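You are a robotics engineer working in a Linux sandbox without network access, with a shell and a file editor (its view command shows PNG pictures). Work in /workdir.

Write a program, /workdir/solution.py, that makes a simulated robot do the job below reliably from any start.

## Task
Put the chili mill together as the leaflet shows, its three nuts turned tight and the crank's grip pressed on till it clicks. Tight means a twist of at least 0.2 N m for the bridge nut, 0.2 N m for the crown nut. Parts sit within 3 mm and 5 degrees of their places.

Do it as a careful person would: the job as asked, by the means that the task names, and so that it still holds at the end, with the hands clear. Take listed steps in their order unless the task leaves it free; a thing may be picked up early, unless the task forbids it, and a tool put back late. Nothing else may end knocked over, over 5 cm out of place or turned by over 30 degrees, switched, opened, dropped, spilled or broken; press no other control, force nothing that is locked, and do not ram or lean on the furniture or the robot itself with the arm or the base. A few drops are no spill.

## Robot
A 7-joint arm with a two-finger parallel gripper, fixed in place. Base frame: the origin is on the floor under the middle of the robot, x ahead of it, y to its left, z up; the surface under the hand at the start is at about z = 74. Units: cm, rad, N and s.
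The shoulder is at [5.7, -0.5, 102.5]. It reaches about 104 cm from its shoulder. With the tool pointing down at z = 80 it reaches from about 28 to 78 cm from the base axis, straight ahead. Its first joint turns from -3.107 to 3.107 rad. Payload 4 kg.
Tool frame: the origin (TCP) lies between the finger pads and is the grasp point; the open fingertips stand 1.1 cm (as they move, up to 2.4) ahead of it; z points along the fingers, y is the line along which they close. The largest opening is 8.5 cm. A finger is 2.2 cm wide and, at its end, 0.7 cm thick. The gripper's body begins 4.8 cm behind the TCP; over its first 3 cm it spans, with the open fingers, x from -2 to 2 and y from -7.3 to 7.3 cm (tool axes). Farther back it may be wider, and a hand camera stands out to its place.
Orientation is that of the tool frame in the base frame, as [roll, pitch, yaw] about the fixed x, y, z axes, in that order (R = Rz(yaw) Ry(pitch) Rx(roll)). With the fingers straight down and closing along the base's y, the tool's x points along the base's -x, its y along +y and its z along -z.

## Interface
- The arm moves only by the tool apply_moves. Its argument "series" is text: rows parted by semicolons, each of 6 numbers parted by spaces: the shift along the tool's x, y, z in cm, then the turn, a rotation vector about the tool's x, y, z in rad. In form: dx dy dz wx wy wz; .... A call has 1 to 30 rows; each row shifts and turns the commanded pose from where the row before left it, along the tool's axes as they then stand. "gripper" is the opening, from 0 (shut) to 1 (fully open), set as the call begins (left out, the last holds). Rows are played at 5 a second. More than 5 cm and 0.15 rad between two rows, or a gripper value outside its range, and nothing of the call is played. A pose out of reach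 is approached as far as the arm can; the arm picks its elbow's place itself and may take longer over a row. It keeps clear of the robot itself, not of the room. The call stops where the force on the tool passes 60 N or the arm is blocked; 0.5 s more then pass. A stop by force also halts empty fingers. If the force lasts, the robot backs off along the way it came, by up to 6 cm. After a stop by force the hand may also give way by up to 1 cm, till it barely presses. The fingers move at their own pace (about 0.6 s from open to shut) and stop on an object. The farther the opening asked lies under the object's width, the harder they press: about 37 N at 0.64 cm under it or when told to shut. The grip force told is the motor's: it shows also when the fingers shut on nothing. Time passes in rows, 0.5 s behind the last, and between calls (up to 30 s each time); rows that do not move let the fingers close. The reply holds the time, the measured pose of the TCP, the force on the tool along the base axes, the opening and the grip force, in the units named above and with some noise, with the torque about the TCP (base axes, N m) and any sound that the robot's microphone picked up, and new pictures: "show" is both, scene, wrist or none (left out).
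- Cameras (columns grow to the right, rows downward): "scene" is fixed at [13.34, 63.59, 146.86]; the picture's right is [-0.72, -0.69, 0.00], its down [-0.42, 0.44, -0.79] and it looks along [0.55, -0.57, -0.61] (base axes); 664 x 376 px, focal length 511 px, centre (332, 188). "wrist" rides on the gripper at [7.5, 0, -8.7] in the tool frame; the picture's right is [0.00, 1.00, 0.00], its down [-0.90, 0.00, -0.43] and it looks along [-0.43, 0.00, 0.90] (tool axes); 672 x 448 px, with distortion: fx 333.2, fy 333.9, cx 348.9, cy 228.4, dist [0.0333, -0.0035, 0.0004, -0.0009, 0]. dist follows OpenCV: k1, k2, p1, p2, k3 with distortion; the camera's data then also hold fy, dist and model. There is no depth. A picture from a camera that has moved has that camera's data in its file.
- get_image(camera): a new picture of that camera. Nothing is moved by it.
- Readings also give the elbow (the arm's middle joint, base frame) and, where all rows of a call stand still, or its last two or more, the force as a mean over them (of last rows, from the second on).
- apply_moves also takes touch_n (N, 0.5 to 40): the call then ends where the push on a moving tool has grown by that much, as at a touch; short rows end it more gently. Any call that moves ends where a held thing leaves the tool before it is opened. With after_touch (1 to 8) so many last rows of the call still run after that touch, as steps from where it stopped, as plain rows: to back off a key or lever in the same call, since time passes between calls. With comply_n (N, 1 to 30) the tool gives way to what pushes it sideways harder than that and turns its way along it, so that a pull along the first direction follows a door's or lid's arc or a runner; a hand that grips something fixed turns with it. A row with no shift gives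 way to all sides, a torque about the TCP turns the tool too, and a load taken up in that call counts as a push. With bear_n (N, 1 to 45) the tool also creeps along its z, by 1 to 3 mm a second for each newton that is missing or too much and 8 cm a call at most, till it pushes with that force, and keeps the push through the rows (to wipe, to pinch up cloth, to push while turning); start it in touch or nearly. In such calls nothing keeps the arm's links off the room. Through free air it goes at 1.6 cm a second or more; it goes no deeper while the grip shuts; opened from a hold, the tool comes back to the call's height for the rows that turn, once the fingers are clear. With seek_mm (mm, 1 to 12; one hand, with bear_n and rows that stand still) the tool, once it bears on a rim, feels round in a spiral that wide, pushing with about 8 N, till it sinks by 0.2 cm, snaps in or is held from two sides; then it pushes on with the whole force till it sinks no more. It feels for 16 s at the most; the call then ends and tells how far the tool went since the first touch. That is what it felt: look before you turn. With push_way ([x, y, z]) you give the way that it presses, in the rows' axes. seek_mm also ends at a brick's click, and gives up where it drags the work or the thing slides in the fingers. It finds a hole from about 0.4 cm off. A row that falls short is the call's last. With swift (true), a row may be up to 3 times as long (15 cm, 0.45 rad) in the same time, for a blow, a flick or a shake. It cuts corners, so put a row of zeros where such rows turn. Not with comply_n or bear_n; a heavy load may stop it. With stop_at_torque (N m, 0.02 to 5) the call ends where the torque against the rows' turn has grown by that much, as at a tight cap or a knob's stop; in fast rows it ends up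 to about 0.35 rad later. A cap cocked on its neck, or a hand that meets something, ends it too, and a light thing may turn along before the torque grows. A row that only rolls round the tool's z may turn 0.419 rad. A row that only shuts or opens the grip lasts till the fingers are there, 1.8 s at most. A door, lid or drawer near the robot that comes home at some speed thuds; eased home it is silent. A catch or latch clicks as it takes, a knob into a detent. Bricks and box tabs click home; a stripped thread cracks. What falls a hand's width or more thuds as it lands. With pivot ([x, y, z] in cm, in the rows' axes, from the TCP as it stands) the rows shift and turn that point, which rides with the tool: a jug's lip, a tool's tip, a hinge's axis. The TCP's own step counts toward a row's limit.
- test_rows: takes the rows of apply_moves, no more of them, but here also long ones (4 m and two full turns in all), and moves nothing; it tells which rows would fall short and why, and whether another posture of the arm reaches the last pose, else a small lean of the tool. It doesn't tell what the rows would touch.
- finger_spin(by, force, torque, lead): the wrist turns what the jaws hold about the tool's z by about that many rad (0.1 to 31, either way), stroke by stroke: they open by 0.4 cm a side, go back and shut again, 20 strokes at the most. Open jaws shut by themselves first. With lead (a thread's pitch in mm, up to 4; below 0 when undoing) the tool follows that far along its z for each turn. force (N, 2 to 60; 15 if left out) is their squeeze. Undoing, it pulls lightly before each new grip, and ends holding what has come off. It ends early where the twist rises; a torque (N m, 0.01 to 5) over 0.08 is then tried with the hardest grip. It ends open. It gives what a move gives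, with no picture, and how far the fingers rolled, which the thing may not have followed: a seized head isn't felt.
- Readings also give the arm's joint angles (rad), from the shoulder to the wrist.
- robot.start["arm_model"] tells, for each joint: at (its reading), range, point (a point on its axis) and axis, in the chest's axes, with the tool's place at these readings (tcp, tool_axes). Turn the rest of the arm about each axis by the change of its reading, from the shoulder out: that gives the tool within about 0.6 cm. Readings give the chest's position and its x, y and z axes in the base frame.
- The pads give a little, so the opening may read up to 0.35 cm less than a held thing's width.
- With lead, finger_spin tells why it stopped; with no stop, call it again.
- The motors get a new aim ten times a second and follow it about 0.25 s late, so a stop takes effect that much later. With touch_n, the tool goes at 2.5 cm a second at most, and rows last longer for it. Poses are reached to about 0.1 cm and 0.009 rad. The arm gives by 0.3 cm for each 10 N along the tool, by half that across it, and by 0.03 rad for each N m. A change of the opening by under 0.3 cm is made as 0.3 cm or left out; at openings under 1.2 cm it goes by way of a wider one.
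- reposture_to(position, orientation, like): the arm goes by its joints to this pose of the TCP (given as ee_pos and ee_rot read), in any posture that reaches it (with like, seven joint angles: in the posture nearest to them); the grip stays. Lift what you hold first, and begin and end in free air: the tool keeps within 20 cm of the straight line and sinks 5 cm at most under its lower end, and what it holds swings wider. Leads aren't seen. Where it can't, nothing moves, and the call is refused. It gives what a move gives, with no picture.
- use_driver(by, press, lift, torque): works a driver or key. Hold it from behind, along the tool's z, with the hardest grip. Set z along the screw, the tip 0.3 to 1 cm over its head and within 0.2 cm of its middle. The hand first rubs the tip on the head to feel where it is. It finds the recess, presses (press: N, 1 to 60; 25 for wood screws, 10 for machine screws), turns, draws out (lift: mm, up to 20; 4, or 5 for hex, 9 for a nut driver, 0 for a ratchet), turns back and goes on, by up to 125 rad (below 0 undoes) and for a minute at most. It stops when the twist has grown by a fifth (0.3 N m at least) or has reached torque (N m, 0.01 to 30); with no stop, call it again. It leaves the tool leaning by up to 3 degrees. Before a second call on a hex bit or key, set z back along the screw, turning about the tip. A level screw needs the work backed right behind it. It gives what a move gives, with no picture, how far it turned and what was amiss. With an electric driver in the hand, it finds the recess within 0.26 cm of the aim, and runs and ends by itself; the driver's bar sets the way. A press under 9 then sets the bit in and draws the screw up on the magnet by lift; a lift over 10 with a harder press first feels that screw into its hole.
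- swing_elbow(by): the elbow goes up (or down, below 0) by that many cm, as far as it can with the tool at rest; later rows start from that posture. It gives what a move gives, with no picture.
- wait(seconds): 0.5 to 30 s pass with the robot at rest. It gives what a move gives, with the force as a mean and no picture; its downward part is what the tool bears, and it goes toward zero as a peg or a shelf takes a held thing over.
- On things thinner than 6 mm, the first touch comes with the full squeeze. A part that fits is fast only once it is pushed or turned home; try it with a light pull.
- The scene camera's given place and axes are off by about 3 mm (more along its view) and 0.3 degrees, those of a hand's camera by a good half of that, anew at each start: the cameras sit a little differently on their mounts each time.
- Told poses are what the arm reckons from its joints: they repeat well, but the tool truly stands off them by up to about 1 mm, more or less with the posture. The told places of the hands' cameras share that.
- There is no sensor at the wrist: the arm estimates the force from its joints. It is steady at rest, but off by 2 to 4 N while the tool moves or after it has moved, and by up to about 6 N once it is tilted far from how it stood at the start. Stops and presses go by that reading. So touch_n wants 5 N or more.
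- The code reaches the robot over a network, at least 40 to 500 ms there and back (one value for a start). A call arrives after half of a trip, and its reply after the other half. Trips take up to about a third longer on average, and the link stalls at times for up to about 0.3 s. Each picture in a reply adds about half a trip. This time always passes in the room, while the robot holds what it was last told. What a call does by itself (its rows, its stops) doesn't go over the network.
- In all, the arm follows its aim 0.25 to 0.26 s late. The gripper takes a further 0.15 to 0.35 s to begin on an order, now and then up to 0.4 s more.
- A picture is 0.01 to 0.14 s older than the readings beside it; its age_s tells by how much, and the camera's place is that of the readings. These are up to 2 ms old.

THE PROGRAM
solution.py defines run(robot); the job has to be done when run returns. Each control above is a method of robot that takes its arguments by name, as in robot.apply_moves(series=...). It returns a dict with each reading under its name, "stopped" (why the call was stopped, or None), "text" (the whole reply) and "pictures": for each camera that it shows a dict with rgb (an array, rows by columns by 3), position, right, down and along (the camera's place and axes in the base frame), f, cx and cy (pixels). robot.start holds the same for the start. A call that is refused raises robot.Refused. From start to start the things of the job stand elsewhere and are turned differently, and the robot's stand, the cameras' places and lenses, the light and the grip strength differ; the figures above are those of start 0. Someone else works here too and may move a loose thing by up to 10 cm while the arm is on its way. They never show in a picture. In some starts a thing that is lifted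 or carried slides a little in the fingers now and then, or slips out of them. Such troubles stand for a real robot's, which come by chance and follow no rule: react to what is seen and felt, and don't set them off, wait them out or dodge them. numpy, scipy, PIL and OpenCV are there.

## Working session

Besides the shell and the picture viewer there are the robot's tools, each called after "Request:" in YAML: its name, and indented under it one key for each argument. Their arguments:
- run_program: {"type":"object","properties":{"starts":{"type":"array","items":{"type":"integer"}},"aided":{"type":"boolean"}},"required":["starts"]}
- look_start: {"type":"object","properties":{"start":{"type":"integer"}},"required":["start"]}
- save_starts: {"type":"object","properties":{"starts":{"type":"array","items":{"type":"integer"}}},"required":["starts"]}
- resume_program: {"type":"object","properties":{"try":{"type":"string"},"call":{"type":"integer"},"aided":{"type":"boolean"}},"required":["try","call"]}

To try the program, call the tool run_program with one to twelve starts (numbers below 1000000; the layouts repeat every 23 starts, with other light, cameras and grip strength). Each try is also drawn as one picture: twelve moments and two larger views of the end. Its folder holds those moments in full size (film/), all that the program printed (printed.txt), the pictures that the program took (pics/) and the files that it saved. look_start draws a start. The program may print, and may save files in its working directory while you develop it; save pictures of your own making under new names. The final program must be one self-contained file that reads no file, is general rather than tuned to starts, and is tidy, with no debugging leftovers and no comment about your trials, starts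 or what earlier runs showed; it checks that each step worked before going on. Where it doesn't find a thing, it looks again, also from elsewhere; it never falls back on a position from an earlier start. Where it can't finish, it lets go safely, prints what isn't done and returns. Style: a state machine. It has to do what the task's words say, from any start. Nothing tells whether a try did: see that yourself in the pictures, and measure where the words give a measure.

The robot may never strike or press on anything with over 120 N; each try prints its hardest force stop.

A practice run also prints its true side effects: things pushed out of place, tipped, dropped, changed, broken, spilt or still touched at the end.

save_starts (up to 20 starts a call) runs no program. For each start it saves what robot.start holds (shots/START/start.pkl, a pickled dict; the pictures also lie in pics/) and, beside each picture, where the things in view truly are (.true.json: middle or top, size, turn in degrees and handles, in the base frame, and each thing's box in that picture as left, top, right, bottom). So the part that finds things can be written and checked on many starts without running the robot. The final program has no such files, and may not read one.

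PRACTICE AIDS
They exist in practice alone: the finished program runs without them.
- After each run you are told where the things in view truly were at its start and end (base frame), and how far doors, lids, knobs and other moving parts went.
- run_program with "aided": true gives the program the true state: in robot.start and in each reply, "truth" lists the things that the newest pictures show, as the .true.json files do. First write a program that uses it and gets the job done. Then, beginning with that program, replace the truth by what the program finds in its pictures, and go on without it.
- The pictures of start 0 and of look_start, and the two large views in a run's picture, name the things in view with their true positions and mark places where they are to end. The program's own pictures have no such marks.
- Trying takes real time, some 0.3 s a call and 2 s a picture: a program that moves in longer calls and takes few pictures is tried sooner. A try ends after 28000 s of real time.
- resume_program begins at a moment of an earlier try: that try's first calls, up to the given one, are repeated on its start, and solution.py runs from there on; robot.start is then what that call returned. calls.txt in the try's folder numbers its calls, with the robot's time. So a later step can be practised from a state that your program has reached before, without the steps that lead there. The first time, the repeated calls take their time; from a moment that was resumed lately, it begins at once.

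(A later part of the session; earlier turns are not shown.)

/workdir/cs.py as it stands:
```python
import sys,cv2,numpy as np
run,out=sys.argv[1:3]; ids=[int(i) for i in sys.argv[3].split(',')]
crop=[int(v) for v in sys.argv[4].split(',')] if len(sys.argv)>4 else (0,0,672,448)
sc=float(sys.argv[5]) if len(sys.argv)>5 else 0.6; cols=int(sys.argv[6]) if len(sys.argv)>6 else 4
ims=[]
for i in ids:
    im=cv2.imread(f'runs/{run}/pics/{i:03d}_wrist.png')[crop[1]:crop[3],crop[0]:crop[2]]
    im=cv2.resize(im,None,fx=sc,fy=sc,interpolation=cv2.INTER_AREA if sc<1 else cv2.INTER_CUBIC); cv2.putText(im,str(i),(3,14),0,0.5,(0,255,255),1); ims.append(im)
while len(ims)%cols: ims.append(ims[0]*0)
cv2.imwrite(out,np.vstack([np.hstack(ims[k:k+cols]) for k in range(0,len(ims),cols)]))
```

View /workdir/v/a.png

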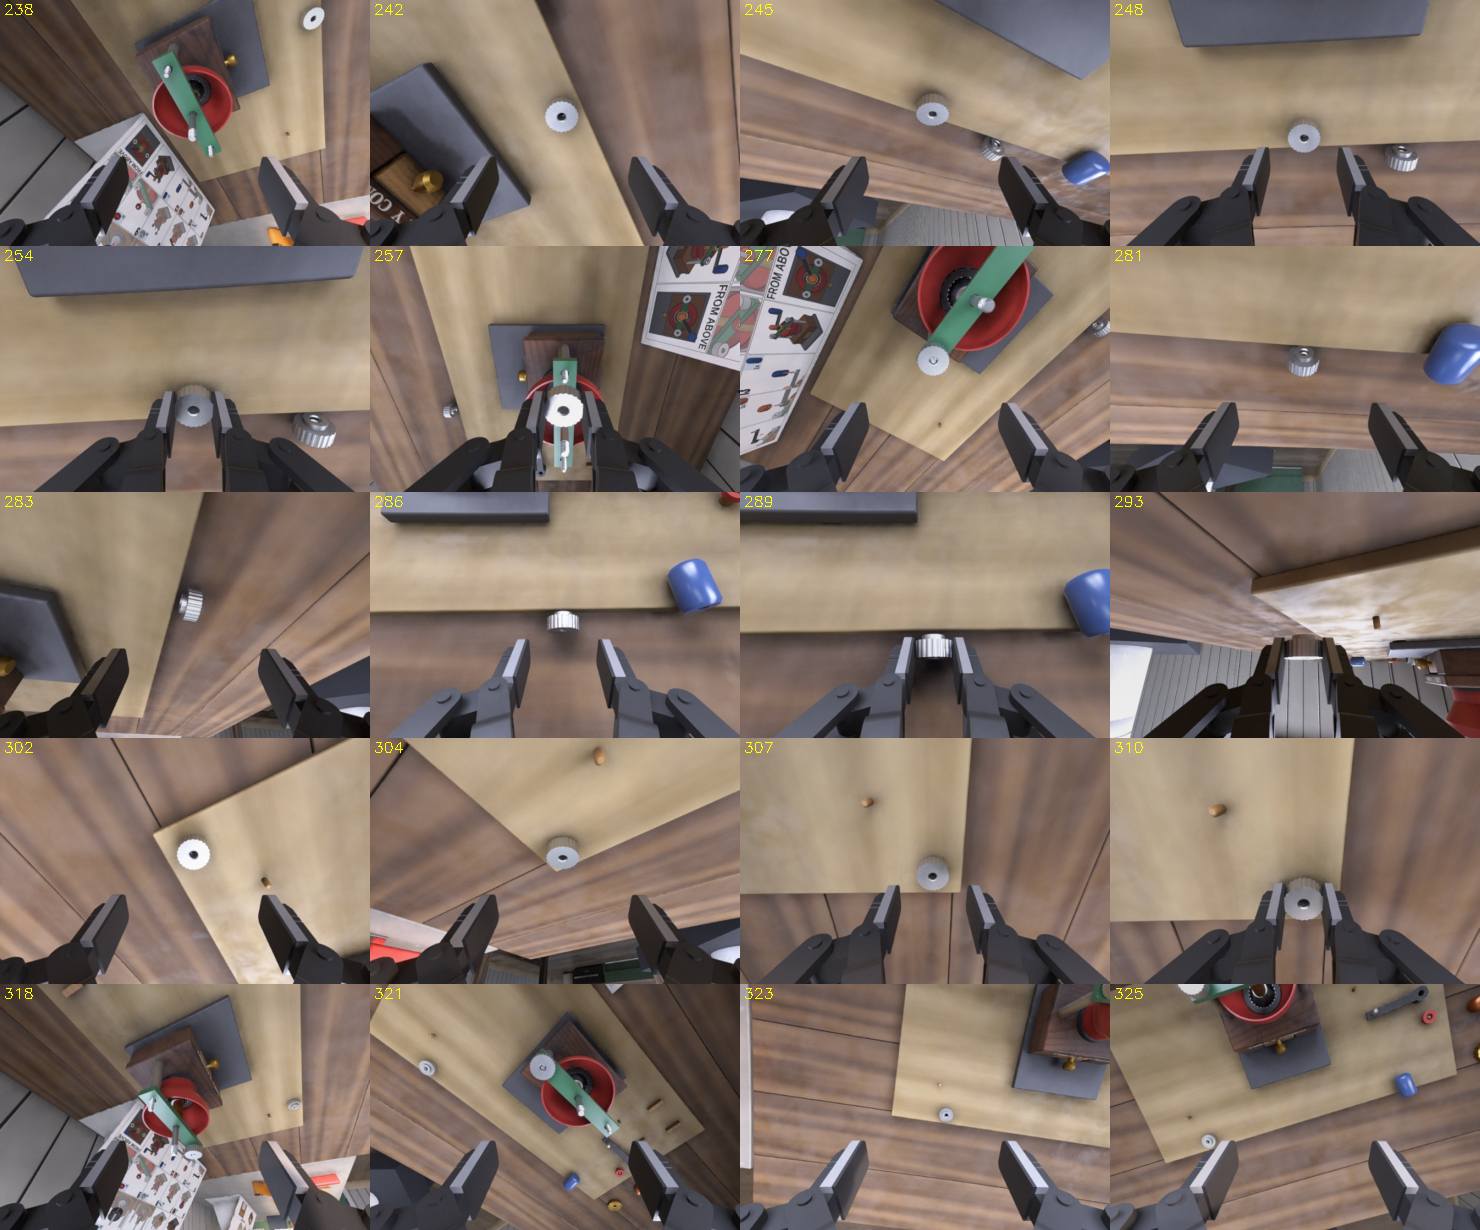

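```bash
cd /workdir && python cs.py 021_start192 v/a.png 302,304,338,340,343,348,351,393,395,398,403,448,450,453,456,499,501,526,528,531,534,537,552,570 236,120,456,340 1.1 6
```

```text
(no output)
```

View /workdir/v/a.png

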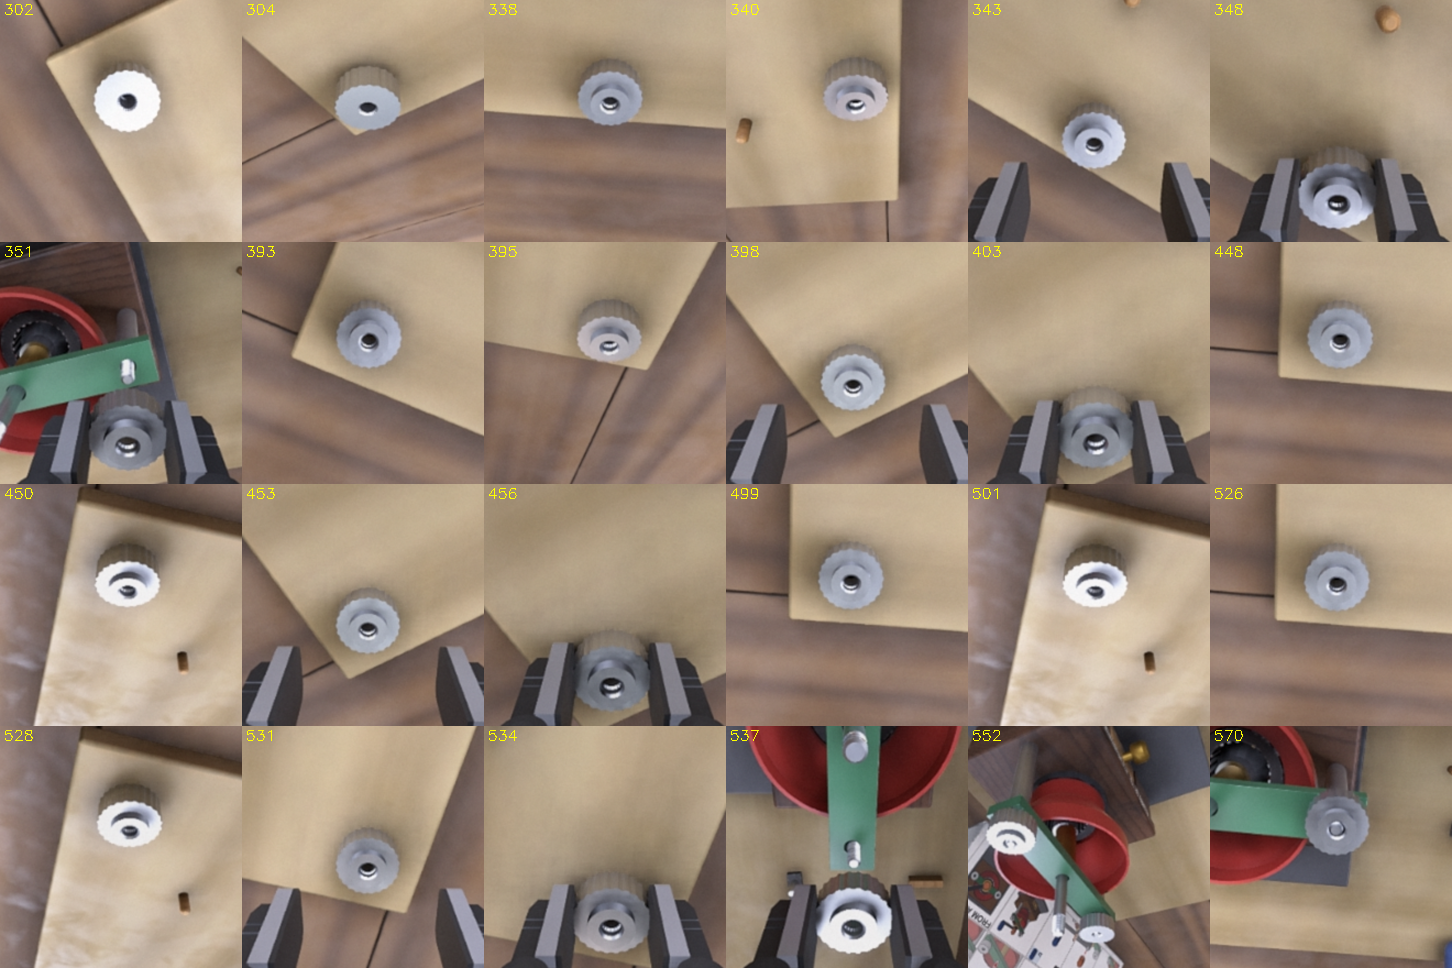

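```bash
cd /workdir && cat src/h_sight.py; sed -n 95,179p src/e_fit.py; sed -n 226,242p src/j_eyes.py
```

```text
# ---------------------------------------------------------------- finding things

def find_board(views, table):
    """The board's pose, from the rectangle that best covers the board's pixels; None if there is none."""
    cell = 1.5
    ticks = np.arange(-120, 120.1, cell)
    grid = np.stack([*np.meshgrid(ticks, ticks), np.full((len(ticks),) * 2, table + BOARD_THICKNESS)], -1)
    evidence, seen = 0.0, 0.0
    for view in views:
        u, v = np.moveaxis(np.clip(view.project(grid), 0, view.size - 2).astype(int) // 2, -1, 0)
        shown = view.frames(grid) & (view.screened[v, u] == 0)
        evidence += shown * (view.chance(grid, ('board',)) - 0.6 * view.chance(grid, ('other',)))
        seen += shown
    evidence = evidence / np.maximum(seen, 1)
    around = grid[:47, :47] - grid[23, 23]
    best = (0.2, None)
    for yaw in np.radians(np.arange(0, 180, 3)):
        kernel = np.clip((BOARD.half - np.abs(around @ about_z(yaw)))[..., :2].min(-1) / cell + 0.5, 0, 1)
        scores = cv2.filter2D(evidence, -1, kernel / kernel.sum(), borderType=cv2.BORDER_CONSTANT)
        if scores.max() > best[0]:
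            middle = grid.reshape(-1, 3)[scores.argmax()] - UP * BOARD_THICKNESS
            best = (scores.max(), Pose(middle, about_z(yaw + np.pi * (about_z(yaw)[:, 1] @ middle < 0))))
    return best[1]


class Finder:
    """Tells from pictures where things lie in the room."""

    def __init__(self, room):
        self.room = room

    def twins(self, name):
        return [body for other, body in self.room.bodies.items() if kind_of(other) == kind_of(name) and other != name]

    def spots(self, name, views):
        """The likeliest places of a thing's middle, best first, leaving out what its twin explains."""
        kind, taken = kind_of(name), self.twins(name)
        shape, board = SHAPES[kind], self.room.bodies['board'].pose
        height = self.room.table + 0.6 + {'case': 4.0, 'leaflet': 13.0}.get(kind, shape.half[2])
        full = 2.0 * np.prod(np.sort(shape.half)[1:]) if kind != 'crank' else 8.0
        marks = [(view, patch) for view in views for patch in view.patches(labels_of(kind))
                 if not any(miss(view, patch, body.middle) < body.shape.reach * 0.8 for body in taken)]
        found = []
        for (view, patch), rise in itertools.product(marks, (0,) if kind in ('case', 'leaflet') else range(0, 18, 2)):
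            spot = view.on_level(patch.ray, height + rise)
            near = (np.abs(board.local(spot)[:2]) < BOARD.half[:2] + (40 if kind == 'leaflet' else 28)).all()
            if self.room.over_case(spot) if rise else near:
                support = {}
                for other, seen in marks:
                    if miss(other, seen, spot) < 0.5 * shape.reach + 0.9:
                        area = seen.area * (other.camera.local(spot)[2] / other.focal[0]) ** 2
                        support[other] = max(support.get(other, 0), min(area / full, 1))
                absent = sum(v.frames(spot, 30) and v not in support for v in views)
                found.append((sum(support.values()) - 0.15 * absent - 0.3 * (rise > 0), spot))
        spots = []
        for score, spot in sorted(found, key=lambda f: -f[0]):
            if score > 0.1 and all(norm(spot - other) > shape.reach + 0.6 for other in spots):
                spots.append(spot)
        return spots[:4]

    def outline_poses(self, kind, views, spot):
        """The few distinct poses that fit the thing's outlines best, with their costs."""
        shape, rotations = CASE_BLOCK if kind == 'case' else SHAPES[kind], attitudes(kind)
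        tilts = np.arccos(np.clip(rotations[:, 2, 2], -1, 1))
        standing = {'case': self.room.table + BOARD_THICKNESS, 'leaflet': self.room.table}.get(kind)
        raised = spot[2] - shape.half[2] > self.room.table + 2.5 and self.room.over_case(spot)
        floor, play = (spot[2] - shape.half[2], 1.5) if raised else (self.room.table + 0.9, 0.6)
        if standing:
            spot = spot * LEVEL + UP * (standing + shape.middle[2])
        for slack in (0.9, 0.0):
            marks = [(view, patches) for view in views if (patches := patches_at(view, kind, spot, slack))]
            if not marks:
                return []
            planes = [touching_planes(view, patches, spot) for view, patches in marks]
            planes = np.vstack(sorted(planes, key=lambda p: p[0, 4] * (1 + 4 * p[:, 5].mean()))[:5])
            planes[:, 4] += 0.02 * max(0, shape.reach - 3.5)
            if standing:
                origins, costs = fit_outline(shape, rotations, planes, spot, (30, 30, 0.001))
            else:
                origins, costs = fit_outline(shape, rotations, np.r_[planes, [[0, 0, -1, -floor, play, 0]]], spot, (30, 30, 30))
            for view, (patch, *_) in marks:
                if kind in MOUTHS and view.tool and patch.bore is not None:
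                    costs += bore_costs(kind, origins, rotations, view.eye, patch.bore)
            costs = (costs + 0.7 * (tilts > 0.01) + 0.5 * (tilts > 0.7)) / (4 + (planes[:, 5] == 0).sum())
            spot = origins[costs.argmin()] + rotations[costs.argmin()] @ shape.middle
        poses, left = [], costs < costs.min() + 0.3
        while left.any() and len(poses) < 4:
            k = np.flatnonzero(left)[costs[left].argmin()]
            poses.append((Pose(origins[k], rotations[k]), costs[k]))
            alike = rotations[:, :, 2] @ rotations[k][:, 2] if kind in ROUND else (np.einsum('hij,ij->h', rotations, rotations[k]) - 1) / 2
            left &= alike < np.cos(0.3)
        if all(pose.axis[2] < 0.9999 for pose, _ in poses):
            k = np.where(tilts < 0.01, costs, np.inf).argmin()
            poses.append((Pose(origins[k], rotations[k]), costs[k]))
        return poses

    def level(self, kind, pose):
        """The pose made exactly level, or exactly lying, if it is nearly so on the table or the board; else None."""
        shape = SHAPES[kind]
        tilt = angle_between(pose.axis, UP)
        quarter = round(tilt / (np.pi / 2))
        if abs(tilt - quarter * np.pi / 2) * 2 * shape.reach > 1.0 or (quarter == 1 and kind not in ROUND):
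            return None
        rotation = swing(pose.axis, (UP, unit(pose.axis * LEVEL), -UP)[quarter]) @ pose.R
        return Pose(pose(shape.middle) - rotation @ shape.middle, rotation)

    def refine(self, kind, pose, views, blockers):
        """The pose drawn onto the edges in the views, and the share of the edges that bear it out."""
        shape = SHAPES[kind]
        if kind == 'leaflet':
            return pose, 0.5
        if kind == 'case':
            return fit_edges([Body(shape, pose)], views, [0.4, 0.4, 0.01, 0, 0, 0.1], blockers, (12, 8, 5, 3, 2))
        pose, share = fit_edges([Body(shape, pose)], views, [0.3, 0.3, 0.2, 0.1, 0.1, 0.1], blockers)
        level = self.level(kind, pose)
        if level is not None:
            body = Body(shape, level)
            drop = body.lowest - self.room.floor_at(body.middle)
            rests = abs(drop) < 0.35
            flat = rests and kind != 'crank' and np.ptp(self.room.floor_at(level(shape.corners))) == 0
            level, agreed = fit_edges([Body(shape, level.shifted(-UP * drop * rests))], views,
                                      [0.1, 0.1, 0.01 if rests else 0.1, 0, 0, 0.05], blockers, (4, 2.5, 2))
            if agreed > share - (0.25 if flat else 0.06):
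                return level, max(agreed, share) + 0.04
        return pose, share

    def unrest(self, name, pose):
        """How far the thing would reach into the table or the board, or float over all that could bear it."""
        points = SHAPES[kind_of(name)].surface()
        sunk = -self.room.gap(points, pose, [other for other in self.room.bodies if other != 'board'], 0.01)
        return max(sunk, self.room.gap(points, pose, (name,), 0.5))

    def estimate(self, name, views, spot):
        """The pose of the thing near that spot and how sure that is, from 0 to about 1; (None, 0) if it is not there."""
        kind, shape = kind_of(name), SHAPES[kind_of(name)]

        def judge(pose, cost):
            middle = pose(shape.middle)
            bodies = {**self.room.bodies, **(self.room.with_case_at(pose) if name == 'case' else {})}
            blockers = [body for other, body in bodies.items()
                        if other == 'board' or other not in (name, 'leaflet') and norm(body.middle - middle) < 25]
            near = [v for v in views if v.tool and v.frames(pose(shape.corners)).any()]
            near = sorted(near, key=lambda v: norm(v.eye - middle) + 30 * (not v.shows(middle[None])[0]))[:3]
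            pose, share = self.refine(kind, pose, near, blockers) if near else (pose, 0.3)
            shown, agreed = likeness(kind, pose, views, blockers)
            merit = share * (2 if kind == 'case' else 1) + 0.8 * agreed + 0.25 * telltale(kind, pose, views, blockers) - 0.5 * cost
            if near and name in PARTS:
                merit -= np.clip(self.unrest(name, pose) - 0.12, 0, 0.25)
            return merit * (agreed > 0.45 and shown > 0.3), pose, cost

        merit, pose, cost = max([(0.0, None, 0.0)] + [judge(*guess) for guess in self.outline_poses(kind, views, spot)],
                                key=lambda found: found[0])
        if pose and kind in WAIST:
            waist = Pose(UP * WAIST[kind])
            merit, pose, _ = max((merit, pose, cost), judge(pose @ waist @ Pose(R=HAND_DOWN) @ waist.inverse(), cost),
                                 key=lambda found: found[0])
        return pose, merit

    def search(self, name, views, least=0.45, within=np.inf):
        """Looks for the thing anywhere, or within some distance of its last place, and enters it in the room.

        Returns whether it was found.
        """
        best, last = (None, least), self.room.bodies.get(name)
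        for spot in self.spots(name, views):
            if last is None or norm(spot - last.middle) < within:
                pose, merit = self.estimate(name, views, spot)
                if merit > best[1] and all(norm(pose(twin.shape.middle) - twin.middle) > 1.2 for twin in self.twins(name)):
                    best = (pose, merit)
            if best[1] > 1.0:
                break
        if best[0] is not None:
            self.room.place(name, best[0])
        return best[0] is not None
    if kind == 'nut':
        return near[:1]
    return [p for p in near if p.area > 0.12 * max(other.area for other in near)]


def touching_planes(view, patches, point):
    """Planes through the eye that touch the patches: rows of normal, offset, tolerance and whether it may be cut."""
    rays, cut = np.concatenate([p.rays for p in patches]), np.concatenate([p.cut for p in patches])
    middle = unit(rays.mean(0))
    ways = circle(14) @ swing(UP, middle).T
    extent = rays / (rays @ middle)[:, None] @ ways.T
    normals = unit(ways - extent.max(0)[:, None] * middle)
    tolerance = 0.03 + norm(point - view.eye) / view.focal[0] + (0 if view.tool else 0.4)
    return np.c_[normals, normals @ view.eye, np.full(len(ways), tolerance), cut[extent.argmax(0)]]


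def fit_outline(shape, rotations, planes, guess, spread):
    """For each rotation, the pose in which the shape best touches the planes, and its cost.

    guess and spread tell where the shape's middle is thought to be.
    """
    normals, offsets, widths, loose = planes[:, :3], planes[:, 3], planes[:, 4], planes[:, 5] > 0
    corners = (shape.corners - shape.middle).astype(np.float32)
    reach = np.concatenate([(corners @ (normals @ some).swapaxes(1, 2).astype(np.float32)).max(1)
                            for some in np.array_split(rotations, len(rotations) // 100 + 1)])
    wanted = offsets - reach - normals @ guess
    stiffness = np.diag(1 / np.square(spread))
    weights = np.where(loose, 0.03, 1.0) / widths ** 2 * np.ones_like(wanted)
    outer = (normals[:, :, None] * normals[:, None]).reshape(-1, 9)
    for _ in range(7):
        shifts = np.linalg.solve((weights @ outer).reshape(-1, 3, 3) + stiffness, ((weights * wanted) @ normals)[..., None])[..., 0]
        errors = (shifts @ normals.T - wanted) / widths
        share = np.where(loose & (errors > 0), 0.03, 1.0)
        weights = share / (1 + (errors / 1.5) ** 2) / widths ** 2
    costs = (share * np.log1p((errors / 1.5) ** 2)).sum(1) + 0.4 * np.einsum('hi,ij,hj->h', shifts, stiffness, shifts)
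    return guess + shifts - rotations @ shape.middle, costs


def bore_costs(kind, origins, rotations, eye, ray):
    """For each pose of a round part, how badly a bore seen along the ray misses the mouth that faces the eye."""
    misses = np.ones(len(origins))
    for spot, facing, _ in MARKS[kind]:
        sight = eye - origins - rotations @ spot
        faces = (sight * (rotations @ facing)).sum(1) > 0
        misses[faces] = np.minimum(misses, np.linalg.norm(np.cross(ray, sight), axis=1))[faces]
    costs = 4 * np.log1p((misses / 0.3) ** 2)
    return costs - costs.min()


@functools.lru_cache(None)
def attitudes(kind):
    """The orientations in which a thing of that kind may lie."""
    def leaning(tilts, step):
        return [turn(tilt * way) for tilt in tilts for way in circle(max(1, round(2 * np.pi * np.sin(tilt) / step)))]

    if kind in ROUND:
        return np.array(leaning(np.radians(np.arange(0, 91 if kind in EITHER_WAY_UP else 181, 7.5)), 0.14))
    yaws = [about_z(angle) for angle in np.radians(np.arange(0, 360, 6))]
    if kind in ('case', 'leaflet'):
        return np.array(yaws)
    long_side = np.eye(3)[SHAPES[kind].half.argmax()]
    rolled = [turn(angle * long_side) for angle in np.radians(np.arange(45, 316, 22.5)) if kind != 'till']
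    return np.array([yaw @ lean for yaw in yaws for lean in leaning(np.radians([0, 8, 16, 24]), 0.19) + rolled])


def likeness(kind, pose, views, blockers=(), labels=None):
    """How much of the thing the views should show at that pose, in views' worth, and how well they show its labels."""
    body = Body(CASE_BLOCK if kind == 'case' else SHAPES[kind], pose)
    inside = body.shape.surface(0.4 if body.shape.reach < 4 else round(body.shape.reach / 10, 1))
    inside = pose(inside[::len(inside) // 60 + 1] * 0.94 + body.shape.middle * 0.06)
    labels = labels or labels_of(kind) + ('bore',) + ('rods',) * (kind == 'case')
    chances = [view.chance(inside[view.shows(inside, blockers)], labels) for view in views]
    counts, sums = np.array([(len(some), some.sum()) for some in chances]).T
    weights = np.array([view.focal[0] / norm(view.eye - body.middle) for view in views]) ** 2
    return counts.sum() / len(inside), float(weights @ sums / (weights @ counts + 2 * weights.mean()))


def telltale(kind, pose, views, blockers):
    """Evidence, from -1 to 1, that the thing is this way round: its bore, its knob or its wooden top."""
    votes = weights = 0.0
    for (spot, facing, label), view in itertools.product(MARKS.get(kind, ()), views):
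        points = pose(spot + 0.12 * circle(4))
        weight = max(0, unit(view.eye - points[0]) @ pose.R @ facing - 0.25) * view.shows(points, blockers).all()
        votes, weights = votes + weight * (2 * view.chance(points, (label,)).max() - 1), weights + weight
    return float(votes / (weights + 0.15))
        return wrap(pose.yaw - home.yaw)

    def off_seat(self, name, views):
        """Measures a part that has been put in its seat: how far it stands out, in cm; None if it is not seen there."""
        seat, blockers = self.room.seat_of(name), self.room.others(name, 'leaflet', 'board')
        body = self.room.bodies[name]
        home = min(seat.poses, key=lambda pose: norm(pose.step_from(body.pose)[3:]))
        play = [0.06 + 0.3 * abs(w) for w in seat.way] + [0.02, 0.02, 0.02]
        fits = []
        for before in (0, 0.4, 0.9, 1.5, 2.3):
            pose, share = fit_edges([Body(body.shape, home.shifted(-seat.way * before))], views, play, blockers, (5, 3, 2))
            fits.append((share + 0.5 * likeness(kind_of(name), pose, views, blockers)[1] + 0.05 * (before == 0), pose))
        merit, pose = max(fits, key=lambda f: f[0])
        if merit < 0.3:
            return None
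        self.room.place(name, pose)
        return float((home.t - pose.t) @ seat.way)
```

```bash
cd /workdir && cat src/d_camera.py; sed -n 1,93p src/e_fit.py; cat dev.py t2.py bench.py
```

```text
# ---------------------------------------------------------------- pictures

WIDTHS = (12, 16, 28, 28, 36, 36, 36, 36, 36, 36, 36, 28, 16, 20, len(LABELS))


@functools.lru_cache(None)
def network():
    """The weights and biases of the small U-Net that labels pixels."""
    data = zlib.decompress(base64.b85decode(''.join(WEIGHTS.split())))
    layers, at = [], 0
    for taps, inputs, outputs in zip([9] * 13 + [1], WIDTHS, WIDTHS[1:]):
        scale, bias = np.frombuffer(data, '<f4', 2 * outputs, at).reshape(2, outputs)
        steps = np.frombuffer(data, np.int8, taps * inputs * outputs, at + 8 * outputs)
        layers.append((steps.reshape(taps, inputs, outputs) * scale, bias))
        at += 8 * outputs + steps.size
    return layers


def label_pixels(rgb):
    """For each pixel, at half size, the chance of each label."""
    layers = iter(network())

    def convolve(x):
        weights, bias = next(layers)
        padded = np.pad(x, ((1, 1), (1, 1), (0, 0)))
        taps = (padded[k // 3:k // 3 + x.shape[0], k % 3:k % 3 + x.shape[1]] @ weights[k] for k in range(9))
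        return np.maximum(sum(taps, bias), 0)

    def blocks(x):
        return x.reshape(x.shape[0] // 2, 2, x.shape[1] // 2, 2, -1).swapaxes(1, 2)

    rows, columns = rgb.shape[:2]
    x = np.log((rgb + 12.0) / (rgb.mean() + 12)) @ (4 * np.eye(3) - 0.85)
    x = blocks(np.pad(x.astype(np.float32), ((0, -rows % 32), (0, -columns % 32), (0, 0))))
    levels = [convolve(x.reshape(*x.shape[:2], 12))]
    for _ in range(4):
        levels.append(convolve(convolve(blocks(levels[-1]).mean((2, 3)))))
    x = levels.pop()
    while levels:
        x = convolve(x.repeat(2, 0).repeat(2, 1) + levels.pop())
    weights, bias = next(layers)
    scores = x[:rows // 2, :columns // 2] @ weights[0] + bias
    scores = np.exp(np.maximum(scores - scores.max(-1, keepdims=True), -12))
    return (scores * (255.4 / scores.sum(-1, keepdims=True))).astype(np.uint8)


def label_numbers(names):
    return [LABELS.index(name) for name in names]


class Patch:
    """A connected stretch of a picture: the rays of its outline, where something may cut that, and a ray to its bore."""

    def __init__(self, view, outline, area, cut):
        self.area, self.cut = area, cut
        self.rays = view.rays(outline)
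        self.pixel = (outline.min(0) + outline.max(0)) / 2
        self.ray = view.rays(self.pixel)[0]
        inside = cv2.fillPoly(np.zeros(view.screened.shape, np.uint8), [outline // 2], 1)
        bore = np.argwhere(inside & (view.chances[..., -1] > 127))[:, ::-1]
        self.bore = view.rays(2 * np.median(bore, axis=0) + 0.5)[0] if len(bore) > 1 else None


class View:
    """A picture with its camera. A wrist picture also knows where the hand and its fingers were."""

    def __init__(self, picture, opening=None, correction=None):
        self.rgb = np.ascontiguousarray(picture['rgb'], np.uint8)
        self.size = np.array(self.rgb.shape[1::-1])
        self.focal = np.array([picture['f'], picture.get('fy', picture['f'])], float)
        self.centre = np.array([picture['cx'], picture['cy']], float)
        self.lens = np.array(picture.get('dist', np.zeros(5)), float)
        axes = np.c_[picture['right'], picture['down'], picture['along']]
        self.told = Pose(picture['position'], Rotation.from_matrix(axes).as_matrix())
        self.camera = self.told @ (correction or Pose())
        self.opening = opening
        self.tool = None if opening is None else self.told @ CAMERA_MOUNT.inverse()
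        self._patches = {}

    @property
    def eye(self):
        return self.camera.t

    def tones(self):
        return cv2.GaussianBlur(np.log(self.rgb.astype(np.float32) + 25), (0, 0), 0.7)

    def chances(self):
        return label_pixels(self.rgb)

    def screened(self):
        """At half size, the pixels at the frame's border or near the fingers."""
        mask = np.pad(np.zeros(self.size[::-1] // 2 - 2, np.uint8), 1, constant_values=1)
        for shape in fingers(self.opening) if self.tool else ():
            for solid in shape.solids:
                corners = (self.project(self.tool(solid.corners)) / 2).astype(np.int32)
                cv2.fillConvexPoly(mask, cv2.convexHull(corners), 1)
        return mask

    def project(self, points):
        p = self.camera.local(points)
        depth = np.maximum(p[..., 2], 0.5)
        x, y = np.clip(p[..., 0] / depth, -2, 2), np.clip(p[..., 1] / depth, -2, 2)
        k1, k2, p1, p2 = self.lens[:4]
        r2 = x * x + y * y
        gain = 1 + k1 * r2 + k2 * r2 * r2
        return np.stack([x * gain + 2 * p1 * x * y + p2 * (r2 + 2 * x * x),
                         y * gain + 2 * p2 * x * y + p1 * (r2 + 2 * y * y)], -1) * self.focal + self.centre

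    def rays(self, pixels):
        matrix = np.array([[self.focal[0], 0, self.centre[0]], [0, self.focal[1], self.centre[1]], [0, 0, 1]])
        flat = cv2.undistortPoints(np.asarray(pixels, float).reshape(-1, 1, 2), matrix, self.lens)[:, 0]
        return unit(np.c_[flat, np.ones(len(flat))] @ self.camera.R.T)

    def on_level(self, ray, height):
        return self.eye + ray * (height - self.eye[2]) / min(ray[2], -0.05)

    def frames(self, points, margin=5):
        pixels = self.project(points)
        ahead = self.camera.local(points)[..., 2] > 3
        return ahead & (pixels > margin).all(-1) & (pixels < self.size - 1 - margin).all(-1)

    def shows(self, points, blockers=()):
        """Which points are in the frame and behind neither the fingers nor one of the blockers."""
        shown = self.frames(points)
        own = [Body(shape, self.tool) for shape in fingers(self.opening)] if self.tool else []
        for body in own + list(blockers):
            if shown.any():
                shown[shown] = ~body.hides(points[shown], self.eye)
        return shown

    def chance(self, points, labels):
        """The chance that each point's pixel shows one of the labels."""
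        rows, columns = self.chances.shape[:2]
        u, v = np.moveaxis((self.project(points) / 2 + 0.25).astype(int), -1, 0)
        return self.chances[np.clip(v, 0, rows - 1), np.clip(u, 0, columns - 1)][..., label_numbers(labels)].sum(-1) / 255

    def patches(self, labels):
        """The patches that show any of the labels."""
        if labels not in self._patches:
            own, bore = self.chances[..., label_numbers(labels)].sum(-1, dtype=np.uint8), self.chances[..., -1]
            harmless = self.chances[..., label_numbers(('other', 'board', 'bore'))].sum(-1, dtype=np.uint8)
            foreign = cv2.erode((own + harmless < 110).astype(np.uint8), np.ones((2, 2)))
            cut = cv2.dilate(foreign | self.screened, np.ones((5, 5)))
            mask = cv2.resize(own + bore * (cv2.dilate(own, np.ones((5, 5))) > 128), None, fx=2, fy=2) > 127
            outlines = cv2.findContours(mask.astype(np.uint8), cv2.RETR_EXTERNAL, cv2.CHAIN_APPROX_NONE)[0]
            self._patches[labels] = [Patch(self, o[:, 0], cv2.contourArea(o), cut[o[:, 0, 1] // 2, o[:, 0, 0] // 2] > 0)
                                     for o in outlines if cv2.contourArea(o) > 20]
        return self._patches[labels]

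    def nearest_edges(self, pixels, normals, reach):
        """Searches along each normal: the offset of the best edge in pixels and how far to trust it."""
        steps = np.arange(-reach - 1, reach + 1.01, 0.5)
        line = pixels[:, None] + normals[:, None] * steps[:, None]
        sideways = 1.2 * normals[:, None, ::-1] * (1, -1)
        profile = sum(cv2.remap(self.tones, (line + k * sideways).astype(np.float32), None, cv2.INTER_LINEAR,
                                borderMode=cv2.BORDER_REPLICATE) for k in (-1, 0, 1)) / 3
        slope = np.linalg.norm(profile[:, 2:] - profile[:, :-2], axis=2)
        before, at, after, steps = slope[:, :-2], slope[:, 1:-1], slope[:, 2:], steps[2:-2]
        merit = np.where((at >= before) & (at > after), at * np.exp(-0.5 * (steps / (0.6 * reach)) ** 2), 0)
        best = np.arange(len(merit)), merit.argmax(1)
        bend = np.minimum(before[best] - 2 * at[best] + after[best], -1e-6)
        trust = np.clip((at[best] - 0.035) / 0.12, 0, 1) * (merit[best] > 0)
        return steps[best[1]] + np.clip(0.25 * (before[best] - after[best]) / bend, -0.5, 0.5), trust


def viewpoint(target, distance, azimuth, elevation, roll=0.0, row=0.0):
    """The tool pose whose camera sees the target from that side.

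    With roll 0 the fingers lie on the upper side of the line of sight; row lifts the target in the picture (rad).
    """
    level = np.array([np.cos(azimuth), np.sin(azimuth), 0])
    along = -level * np.cos(elevation) - UP * np.sin(elevation)
    right = np.cross(level, UP)
    axes = np.c_[right, np.cross(along, right), along] @ about_z(roll) @ turn([-row, 0, 0])
    return Pose(target - along * distance, axes) @ CAMERA_MOUNT.inverse()


# ---------------------------------------------------------------- fitting shapes to the edges in pictures

def seen_edges(view, body, blockers=()):
    """The edge points of a body that the view shows, and their tangents."""
    eye = body.pose.local(view.eye)
    points, tangents, shown = body.shape.all_edges(eye)
    shown &= view.frames(body.pose(points))
    shown[shown] = ~body.shape.hides(points[shown], eye)
    shown[shown] = view.shows(body.pose(points[shown]), blockers)
    return body.pose(points[shown]), tangents[shown] @ body.pose.R.T


def edge_normals(view, points, tangents):
    pixels = view.project(points)
    return pixels, unit(view.project(points + 0.01 * tangents) - pixels)[:, ::-1] * (1, -1)


def match_edges(view, points, tangents, pivot, reach):
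    """For each edge point: its pixel offset, the trust in it, and how it follows a nudge about the pivot."""
    if not len(points):
        return np.zeros(0), np.zeros(0), np.zeros((0, 6))
    pixels, normals = edge_normals(view, points, tangents)
    slopes = np.stack([((view.project(points + 0.01 * e) - pixels) * normals).sum(1) / 0.01 for e in np.eye(3)], 1)
    return (*view.nearest_edges(pixels, normals, reach), np.c_[slopes, np.cross(points - pivot, slopes)])


def pull_to_edges(edges_at, pose, spread, reaches, axes=None):
    """Moves a pose till the edges that edges_at(pose) lists, as (view, points, tangents), lie on those in the views.

    spread is how far the pose may be off: three shifts and three turns along the axes (those of the base if None).
    Returns the pose and the share of the edges that the pictures bear out.
    """
    frame = np.kron(np.eye(2), np.eye(3) if axes is None else axes)
    stiffness = frame @ np.diag(1 / np.maximum(spread, 1e-5) ** 2) @ frame.T
    first, share = pose, 0.0
    for reach in reaches:
        matches = [match_edges(*edges, pose.t, reach) for edges in edges_at(pose)]
        offsets, trust, slopes = map(np.concatenate, zip(*matches))
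        step, drift = np.zeros(6), pose.step_from(first)
        for width in np.geomspace(0.6, 0.25, 5) * reach:
            weights = 0.5 * trust / (1 + ((offsets - slopes @ step) / width) ** 2) ** 2
            step = np.linalg.solve(slopes.T @ (slopes * weights[:, None]) + stiffness,
                                   slopes.T @ (weights * offsets) - stiffness @ drift)
        pose = pose.nudged(step)
        share = float((trust * np.exp(-((offsets - slopes @ step) / 0.9) ** 2)).sum() / (len(trust) + 5))
    return pose, share


def fit_edges(bodies, views, spread, blockers=(), reaches=(6, 4, 2.5, 2), axes=None, pivot=None):
    """Moves the bodies as one, about the pivot or else the first's middle, onto the edges in the views.

    Returns the first's pose and the share of the edges that the pictures bear out.
    """
    pivot = Pose(bodies[0].middle if pivot is None else pivot)
    riding = [Body(body.shape, pivot.inverse() @ body.pose) for body in bodies]

    def edges_at(pose):
        placed = [Body(body.shape, pose @ body.pose) for body in riding]
        return [(view, *seen_edges(view, body, [b for b in placed if b is not body] + list(blockers)))
                for view in views for body in placed]

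    pose, share = pull_to_edges(edges_at, pivot, spread, reaches, axes)
    return pose @ riding[0].pose, share


def camera_correction(views):
    """How the hand camera really sits on its mount, told by the edges of the open finger pads."""
    view = copy.copy(views[0])
    view.tones, view.camera = np.mean([v.tones for v in views], axis=0), CAMERA_MOUNT
    lines = [(np.linspace(a, b, count) * flip, np.tile(unit(np.subtract(b, a)) * flip, (count, 1)))
             for a, b, count in PAD_LINES for flip in ((1, 1, 1), (1, -1, 1))]
    points, tangents = map(np.concatenate, zip(*lines))
    shifts = np.array(list(itertools.product(np.arange(-0.72, 0.73, 0.06), repeat=3)))
    pixels = view.project(points + shifts[:, None]).astype(np.float32)
    normals = edge_normals(view, points, tangents)[1].astype(np.float32)
    steps = np.subtract(*[cv2.remap(view.tones, pixels + side * normals, None, cv2.INTER_LINEAR) for side in (1, -1)])
    rough = Pose(shifts[np.minimum(np.linalg.norm(steps, axis=2), 0.3).mean(1).argmax()])
    pose, _ = pull_to_edges(lambda p: [(view, p(points), tangents)], rough, [0.2] * 3 + [0.002] * 3, (3, 2, 2))
    return CAMERA_MOUNT.inverse() @ pose.inverse() @ CAMERA_MOUNT


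# ---------------------------------------------------------------- fitting shapes to labelled outlines

def miss(view, patch, point):
    return norm(cross(patch.ray, point - view.eye))


def patches_at(view, kind, point, slack=0.0):
    """The patches of that kind which may belong to a thing whose middle is at the point."""
    shape = SHAPES[kind]
    near = sorted((p for p in view.patches(labels_of(kind)) if miss(view, p, point) < shape.reach + slack),
"development helpers"
import pickle,glob,json,sys,time
from sheet import sheet
for _f in sorted(glob.glob('/workdir/src/*.py')): exec(compile(open(_f).read(),_f,'exec'))
np.set_printoptions(precision=3,suppress=True,linewidth=170)
def load_data(run):
    d=pickle.load(open(f'/workdir/runs/{run}/data.pkl','rb')); vs=[]
    for e in d['D']:
        p=dict(e['pic']); p['rgb']=cv2.imdecode(p['rgb'],-1); v=View(p,e['opening']); v.tag=e['tag']; v.truth=e['truth']; v.p=p; vs.append(v)
    return d['T'],vs
import os
RUNS=sorted([os.path.basename(os.path.dirname(f)) for f in glob.glob('/workdir/runs/0[01]*/data.pkl') if int(f.split('/')[3][:3])<=11],key=lambda r:int(r.split('start')[1]))
def overlay(v,bodies,s=2,crop=None,blockers=(),col=(0,255,0)):
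    px=[v.project(seen_edges(v,b,[o for o in bodies if o is not b]+list(blockers))[0]) for b in bodies]; uv=np.concatenate(px)
    lo=np.zeros(2,int); hi=v.size.copy()
    if crop and len(uv):
        lo=np.maximum(uv.min(0)-12,0).astype(int); hi=np.minimum(uv.max(0)+12,v.size).astype(int); s=crop/max(hi-lo)
    elif crop: s=crop/max(hi)
    im=cv2.resize(v.rgb[lo[1]:hi[1],lo[0]:hi[0],::-1],None,fx=s,fy=s,interpolation=cv2.INTER_CUBIC)
    for p in (uv-lo+0.5)*s-0.5: cv2.circle(im,tuple((p*16).astype(int)),14,col,-1,cv2.LINE_AA,4)
    return im
HE=pickle.load(open('/workdir/he_all.pkl','rb')) if os.path.exists('/workdir/he_all.pkl') else {}
def load_cal(run):
    T,vs=load_data(run); x=HE[run]
    for v in vs:
        if v.tag!='scene': v.camera=v.told@Pose(x[:3],turn(x[3:]))
    return T,vs
def tpose(t,local=(0,0,0)):
    return Pose(t['centre'],about_z(np.radians(t['yaw'])))@Pose(-np.array(local,float))
"estimates a part from groups of saved pictures and compares with the truth"
from shots import *
def test(run,name,ids,draw=None):
    S=shots(run); room,eyes,v,load=state(S[ids[-1]]); views=[view_of(S[i]) for i in ids]
    room.bodies.pop(name,None); t0=time.time()
    ok=eyes.finder.search(name,views)
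    if not ok: print(run,name,ids,'MISSING',[s.round(1) for s in eyes.finder.spots(name,views)]); return
    b=room.bodies[name]; t=tru(S[ids[-1]],name,b.middle); m=eyes.finder.estimate(name,views,b.middle)[1]
    print(run,name,ids,'merit %.2f'%m,'err',(b.middle-t['centre']).round(2) if t else None,'tilt %.0f'%np.degrees(angle_between(b.pose.axis,UP)),t and t['tilt'],'yaw %.1f'%np.degrees(b.pose.yaw),t and t['yaw'],'%.1fs'%(time.time()-t0))
def listing(run,a,b):
    S=shots(run); print(' '.join(f"{i}:{S[i]['tag'][:8]}/{S[i]['name']}{'' if S[i]['opening'] is not None else '(scene)'}" for i in range(a,min(b,len(S)))))
"bench.py OUT PATTERN...: estimates from the close views of each inspection, against the truth"
from t2 import *
import multiprocessing as mp
def one(run):
    S=shots(run); groups=[]; out=[]
    for i,s in enumerate(S):
        if s['opening'] is None or not s['tag'] or not s['tag'].startswith(('plan_m','scatter')) or not s['truth']: continue
        if groups and groups[-1][-1]==i-1 and S[i-1]['name']==s['name']: groups[-1].append(i)
        else: groups.append([i])
    seen=collections.Counter()
    for g in groups:
        name=S[g[0]]['name']; seen[name]+=1
        if name not in S[g[0]]['bodies'] or seen[name]>3 or len(g)<2: continue
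        room,eyes,v,load=state(S[g[0]]); views=[view_of(S[i]) for i in g[:3]]; mid=room.bodies[name].middle
        t=tru(S[g[0]],name,mid)
        if t is None or norm(mid-t['centre'])>3: continue
        if len(views)>2 and not views[2].frames(mid,100): views=views[:2]
        for k in range(1,len(views)+1):
            p,m=eyes.finder.estimate(name,views[:k],mid); t=tru(S[g[k-1]],name,mid) or t
            if p is None: out.append((run,name,g[:k],0,9,99,t['tilt'])); continue
            mid=p(SHAPES[kind_of(name)].middle); tilt=np.degrees(angle_between(p.axis,UP)); d=abs(tilt-t['tilt'])
            if kind_of(name) in EITHER_WAY_UP: d=min(d,abs(180-tilt-t['tilt']))
            out.append((run,name,g[:k],m,norm(mid-t['centre']),d,t['tilt']))
    return out
def report(R):
    for k in (1,2,3):
        r=[x for x in R if len(x[2])==k]; bad=[x for x in r if x[4]>0.32 or x[5]>9]; good=np.array([x[3] for x in r if x not in bad])
        print(k,'views',len(r),'bad',len(bad),'good merits',np.percentile(good,[0,2,10,50]).round(2))
        if k>1:
            for x in bad: print('    ',x[0],x[1],x[2],'merit %.2f err %.2f tilt err %.0f of %d'%x[3:])
            print('     low:',[(x[0][4:],x[1],round(x[3],2)) for x in r if x not in bad and x[3]<0.95])
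if __name__=='__main__':
    runs=sorted(os.path.basename(d) for p in sys.argv[2:] for d in glob.glob('runs/'+p))
    R=sum(mp.Pool(2).map(one,runs,1),[]); pickle.dump(R,open(sys.argv[1],'wb')); report(R)
```

```bash
cd /workdir && cat shots.py; cat src/g_room.py | sed -n 1,110p
```

```text
"rebuilds the program's state at a saved picture"
from tplan import *
TN={'till':'spice till','cone':'cone burr','ring':'ring burr','sleeve':'spacer sleeve','hopper':'mill hopper','bridge':'mill bridge','nut':'bridge nut','washer':'thrust washer','collar':'setting collar','crank':'mill crank','crown':'crown nut','grip':'crank grip','case':'mill case','board':'mill board','leaflet':'leaflet'}
def shots(run): return pickle.load(open(f'runs/{run}/shots.pkl','rb'))
def view_of(s):
    p=dict(s['pic']); p['rgb']=cv2.imdecode(p['rgb'],-1)
    return View(p,s['opening'],Pose(*s['corr']) if s['opening'] is not None else None)
_arm=Arm(FakeRobot(0))
def state(s):
    room=Room(_arm); room.mounted=list(s['mounted']); _arm.opening=s['opening']
    for k,p in s['bodies'].items(): room.place(k,Pose(*p))
    load=Body(SHAPES[kind_of(s['name'])],Pose(*s['load'])) if s['load'] else None
    v=view_of(s)
    if v.tool: _arm.pose=v.tool
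    return room,Eyes(room),v,load
def tru(s,name,near):
    ts=[t for t in s['truth'] if t['name']==TN[kind_of(name)]]
    return min(ts,key=lambda t:norm(np.array(t['centre'])-near)) if ts else None
def labels_im(v): return show(v.rgb,np.kron(v.chances.argmax(-1),np.ones((2,2),int)))


# ---------------------------------------------------------------- the room and ways through it

TALLEST = 7.5


class Room:
    """What is known to stand where, and the ways of the hand between those things."""

    def __init__(self, arm):
        self.arm = arm
        self.table = 74.0
        self.bodies = {}
        self.mounted = []

    @property
    def loose(self):
        return [name for name in PARTS if name not in self.mounted]

    def others(self, *names):
        return [body for name, body in self.bodies.items() if name not in names]

    def seat_of(self, name):
        return SEATS[name].at(self.bodies['crank' if name == 'grip' else 'case'].pose)

    def at_seat(self, name):
        """Whether the part is on its way into its seat, or in it."""
        seat, body = self.seat_of(name), self.bodies[name]
        off = seat.poses[0](body.shape.middle) - body.middle
        upright = abs(body.pose.axis[2]) if kind_of(name) in EITHER_WAY_UP else body.pose.axis[2]
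        return upright > 0.98 and norm(cross(off, seat.way)) < 0.6 and -0.6 < off @ seat.way < min(seat.entry, 2.5)

    def with_case_at(self, pose):
        """The case and the parts that sit on it, as they would stand with the case at that pose."""
        if 'case' not in self.bodies:
            return {'case': Body(CASE, pose)}
        change = pose @ self.bodies['case'].pose.inverse()
        names = ['case'] + self.mounted + [name for name in self.loose[:1] if name in self.bodies and self.at_seat(name)]
        return {name: Body(self.bodies[name].shape, change @ self.bodies[name].pose) for name in names}

    def place(self, name, pose):
        """Enters a thing's pose; the parts on the case go along with it."""
        moved = self.with_case_at(pose) if name == 'case' else {name: Body(SHAPES[kind_of(name)], pose)}
        for other, body in moved.items():
            self.bodies[other] = Body(body.shape, Pose(body.pose.t, Rotation.from_matrix(body.pose.R).as_matrix()))

    def floor_at(self, points):
        """The height of the board or the table under points."""
        board = self.bodies['board'].pose
        return self.table + BOARD_THICKNESS * (np.abs(board.local(points)[..., :2]) < BOARD.half[:2]).all(-1)

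    def over_case(self, point):
        return 'case' in self.bodies and norm((point - self.bodies['case'].middle) * LEVEL) < 10

    def gap(self, points, pose, skip=(), cap=3.0):
        """The least distance from the points, carried by the pose, to the table and to all bodies but those skipped."""
        heights = points @ pose.R[2] + pose.t[2]
        least = min(cap, heights.min() - self.table)
        low, high = points.min(0), points.max(0)
        for body in self.others(*skip):
            middle = pose.local(body.middle)
            if least > 0 and norm(middle - np.clip(middle, low, high)) < body.shape.reach + least:
                under = np.flatnonzero(heights < body.highest + least)
                least = body.shape.least_distance((body.pose.inverse() @ pose)(points[under]), least)
        return float(least)

    def hand_gap(self, pose, opening, skip=(), load=None, cap=3.0):
        """The gap round the hand and its load; the bulkier parts of the hand count as somewhat larger."""
        pads, rest = hand_points(round(opening, 1))
        least = self.gap(pads, pose, skip, cap)
        if load is not None:
            least = self.gap(load.shape.surface(), pose @ load.pose, skip, least)
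        return least if least < 0 else self.gap(rest, pose, skip, least + 0.3) - 0.3

    def within_reach(self, pose):
        """The pose, drawn in or out along the arm until the arm can take it."""
        outward = unit((pose.t - self.arm.shoulder) * LEVEL)
        sign = -1 if norm(pose.t - self.arm.wrist * pose.axis - self.arm.shoulder) > 45 else 1
        for shift in np.arange(0, 30, 1.5):
            moved = pose.shifted(sign * shift * outward)
            if np.isfinite(self.arm.strain(moved)) and np.isfinite(self.arm.strain(moved.shifted(-sign * outward))):
                return moved if shift else pose
        return pose

    def is_free(self, start, path, opening, load, margin):
        """Whether the way keeps its margin; near its two ends it only has to keep the gap that they have."""
        ends = [(end, self.hand_gap(end, opening, (), load)) for end in (start, path[-1])]
        poses = [p for a, b in zip([start] + path, path) for p in self.arm.between(a, b, 1.5, 0.12)]
        if not all(np.isfinite(self.arm.strain(p)) for p in poses[2:]):
            return False
        for pose in poses[len(poses) // 2::3] + poses:
            wanted = min([margin] + [gap - 0.12 + 0.12 * norm(pose.t - end.t) for end, gap in ends])
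            if self.hand_gap(pose, opening, (), load, margin + 0.1) < wanted:
                return False
        return True

    def route(self, start, goal, opening, load=None, margin=1.8):
        """A free way from start to goal: straight if it can be, else over the things between. None if none."""
        if self.is_free(start, [goal], opening, load, margin):
            return [goal]
        lowest = min(start.t[2], goal.t[2])
        heights = [h for h in self.table + np.array([9, 14, 20, 26, 31, 37]) if h > lowest]
        for height, back, inward in sorted(itertools.product(heights, (0, 5), (0, 12, 24)),
                                           key=lambda c: c[0] + 2 * c[1] + 0.7 * c[2]):
            ends = []
            for end in (start, goal):
                drawn = end.shifted(-back * end.axis)
                rise = max(0.0, height - drawn.t[2])
                ends.append([drawn] * (back > 0) + [self.within_reach(drawn.shifted(UP * rise * s))
```

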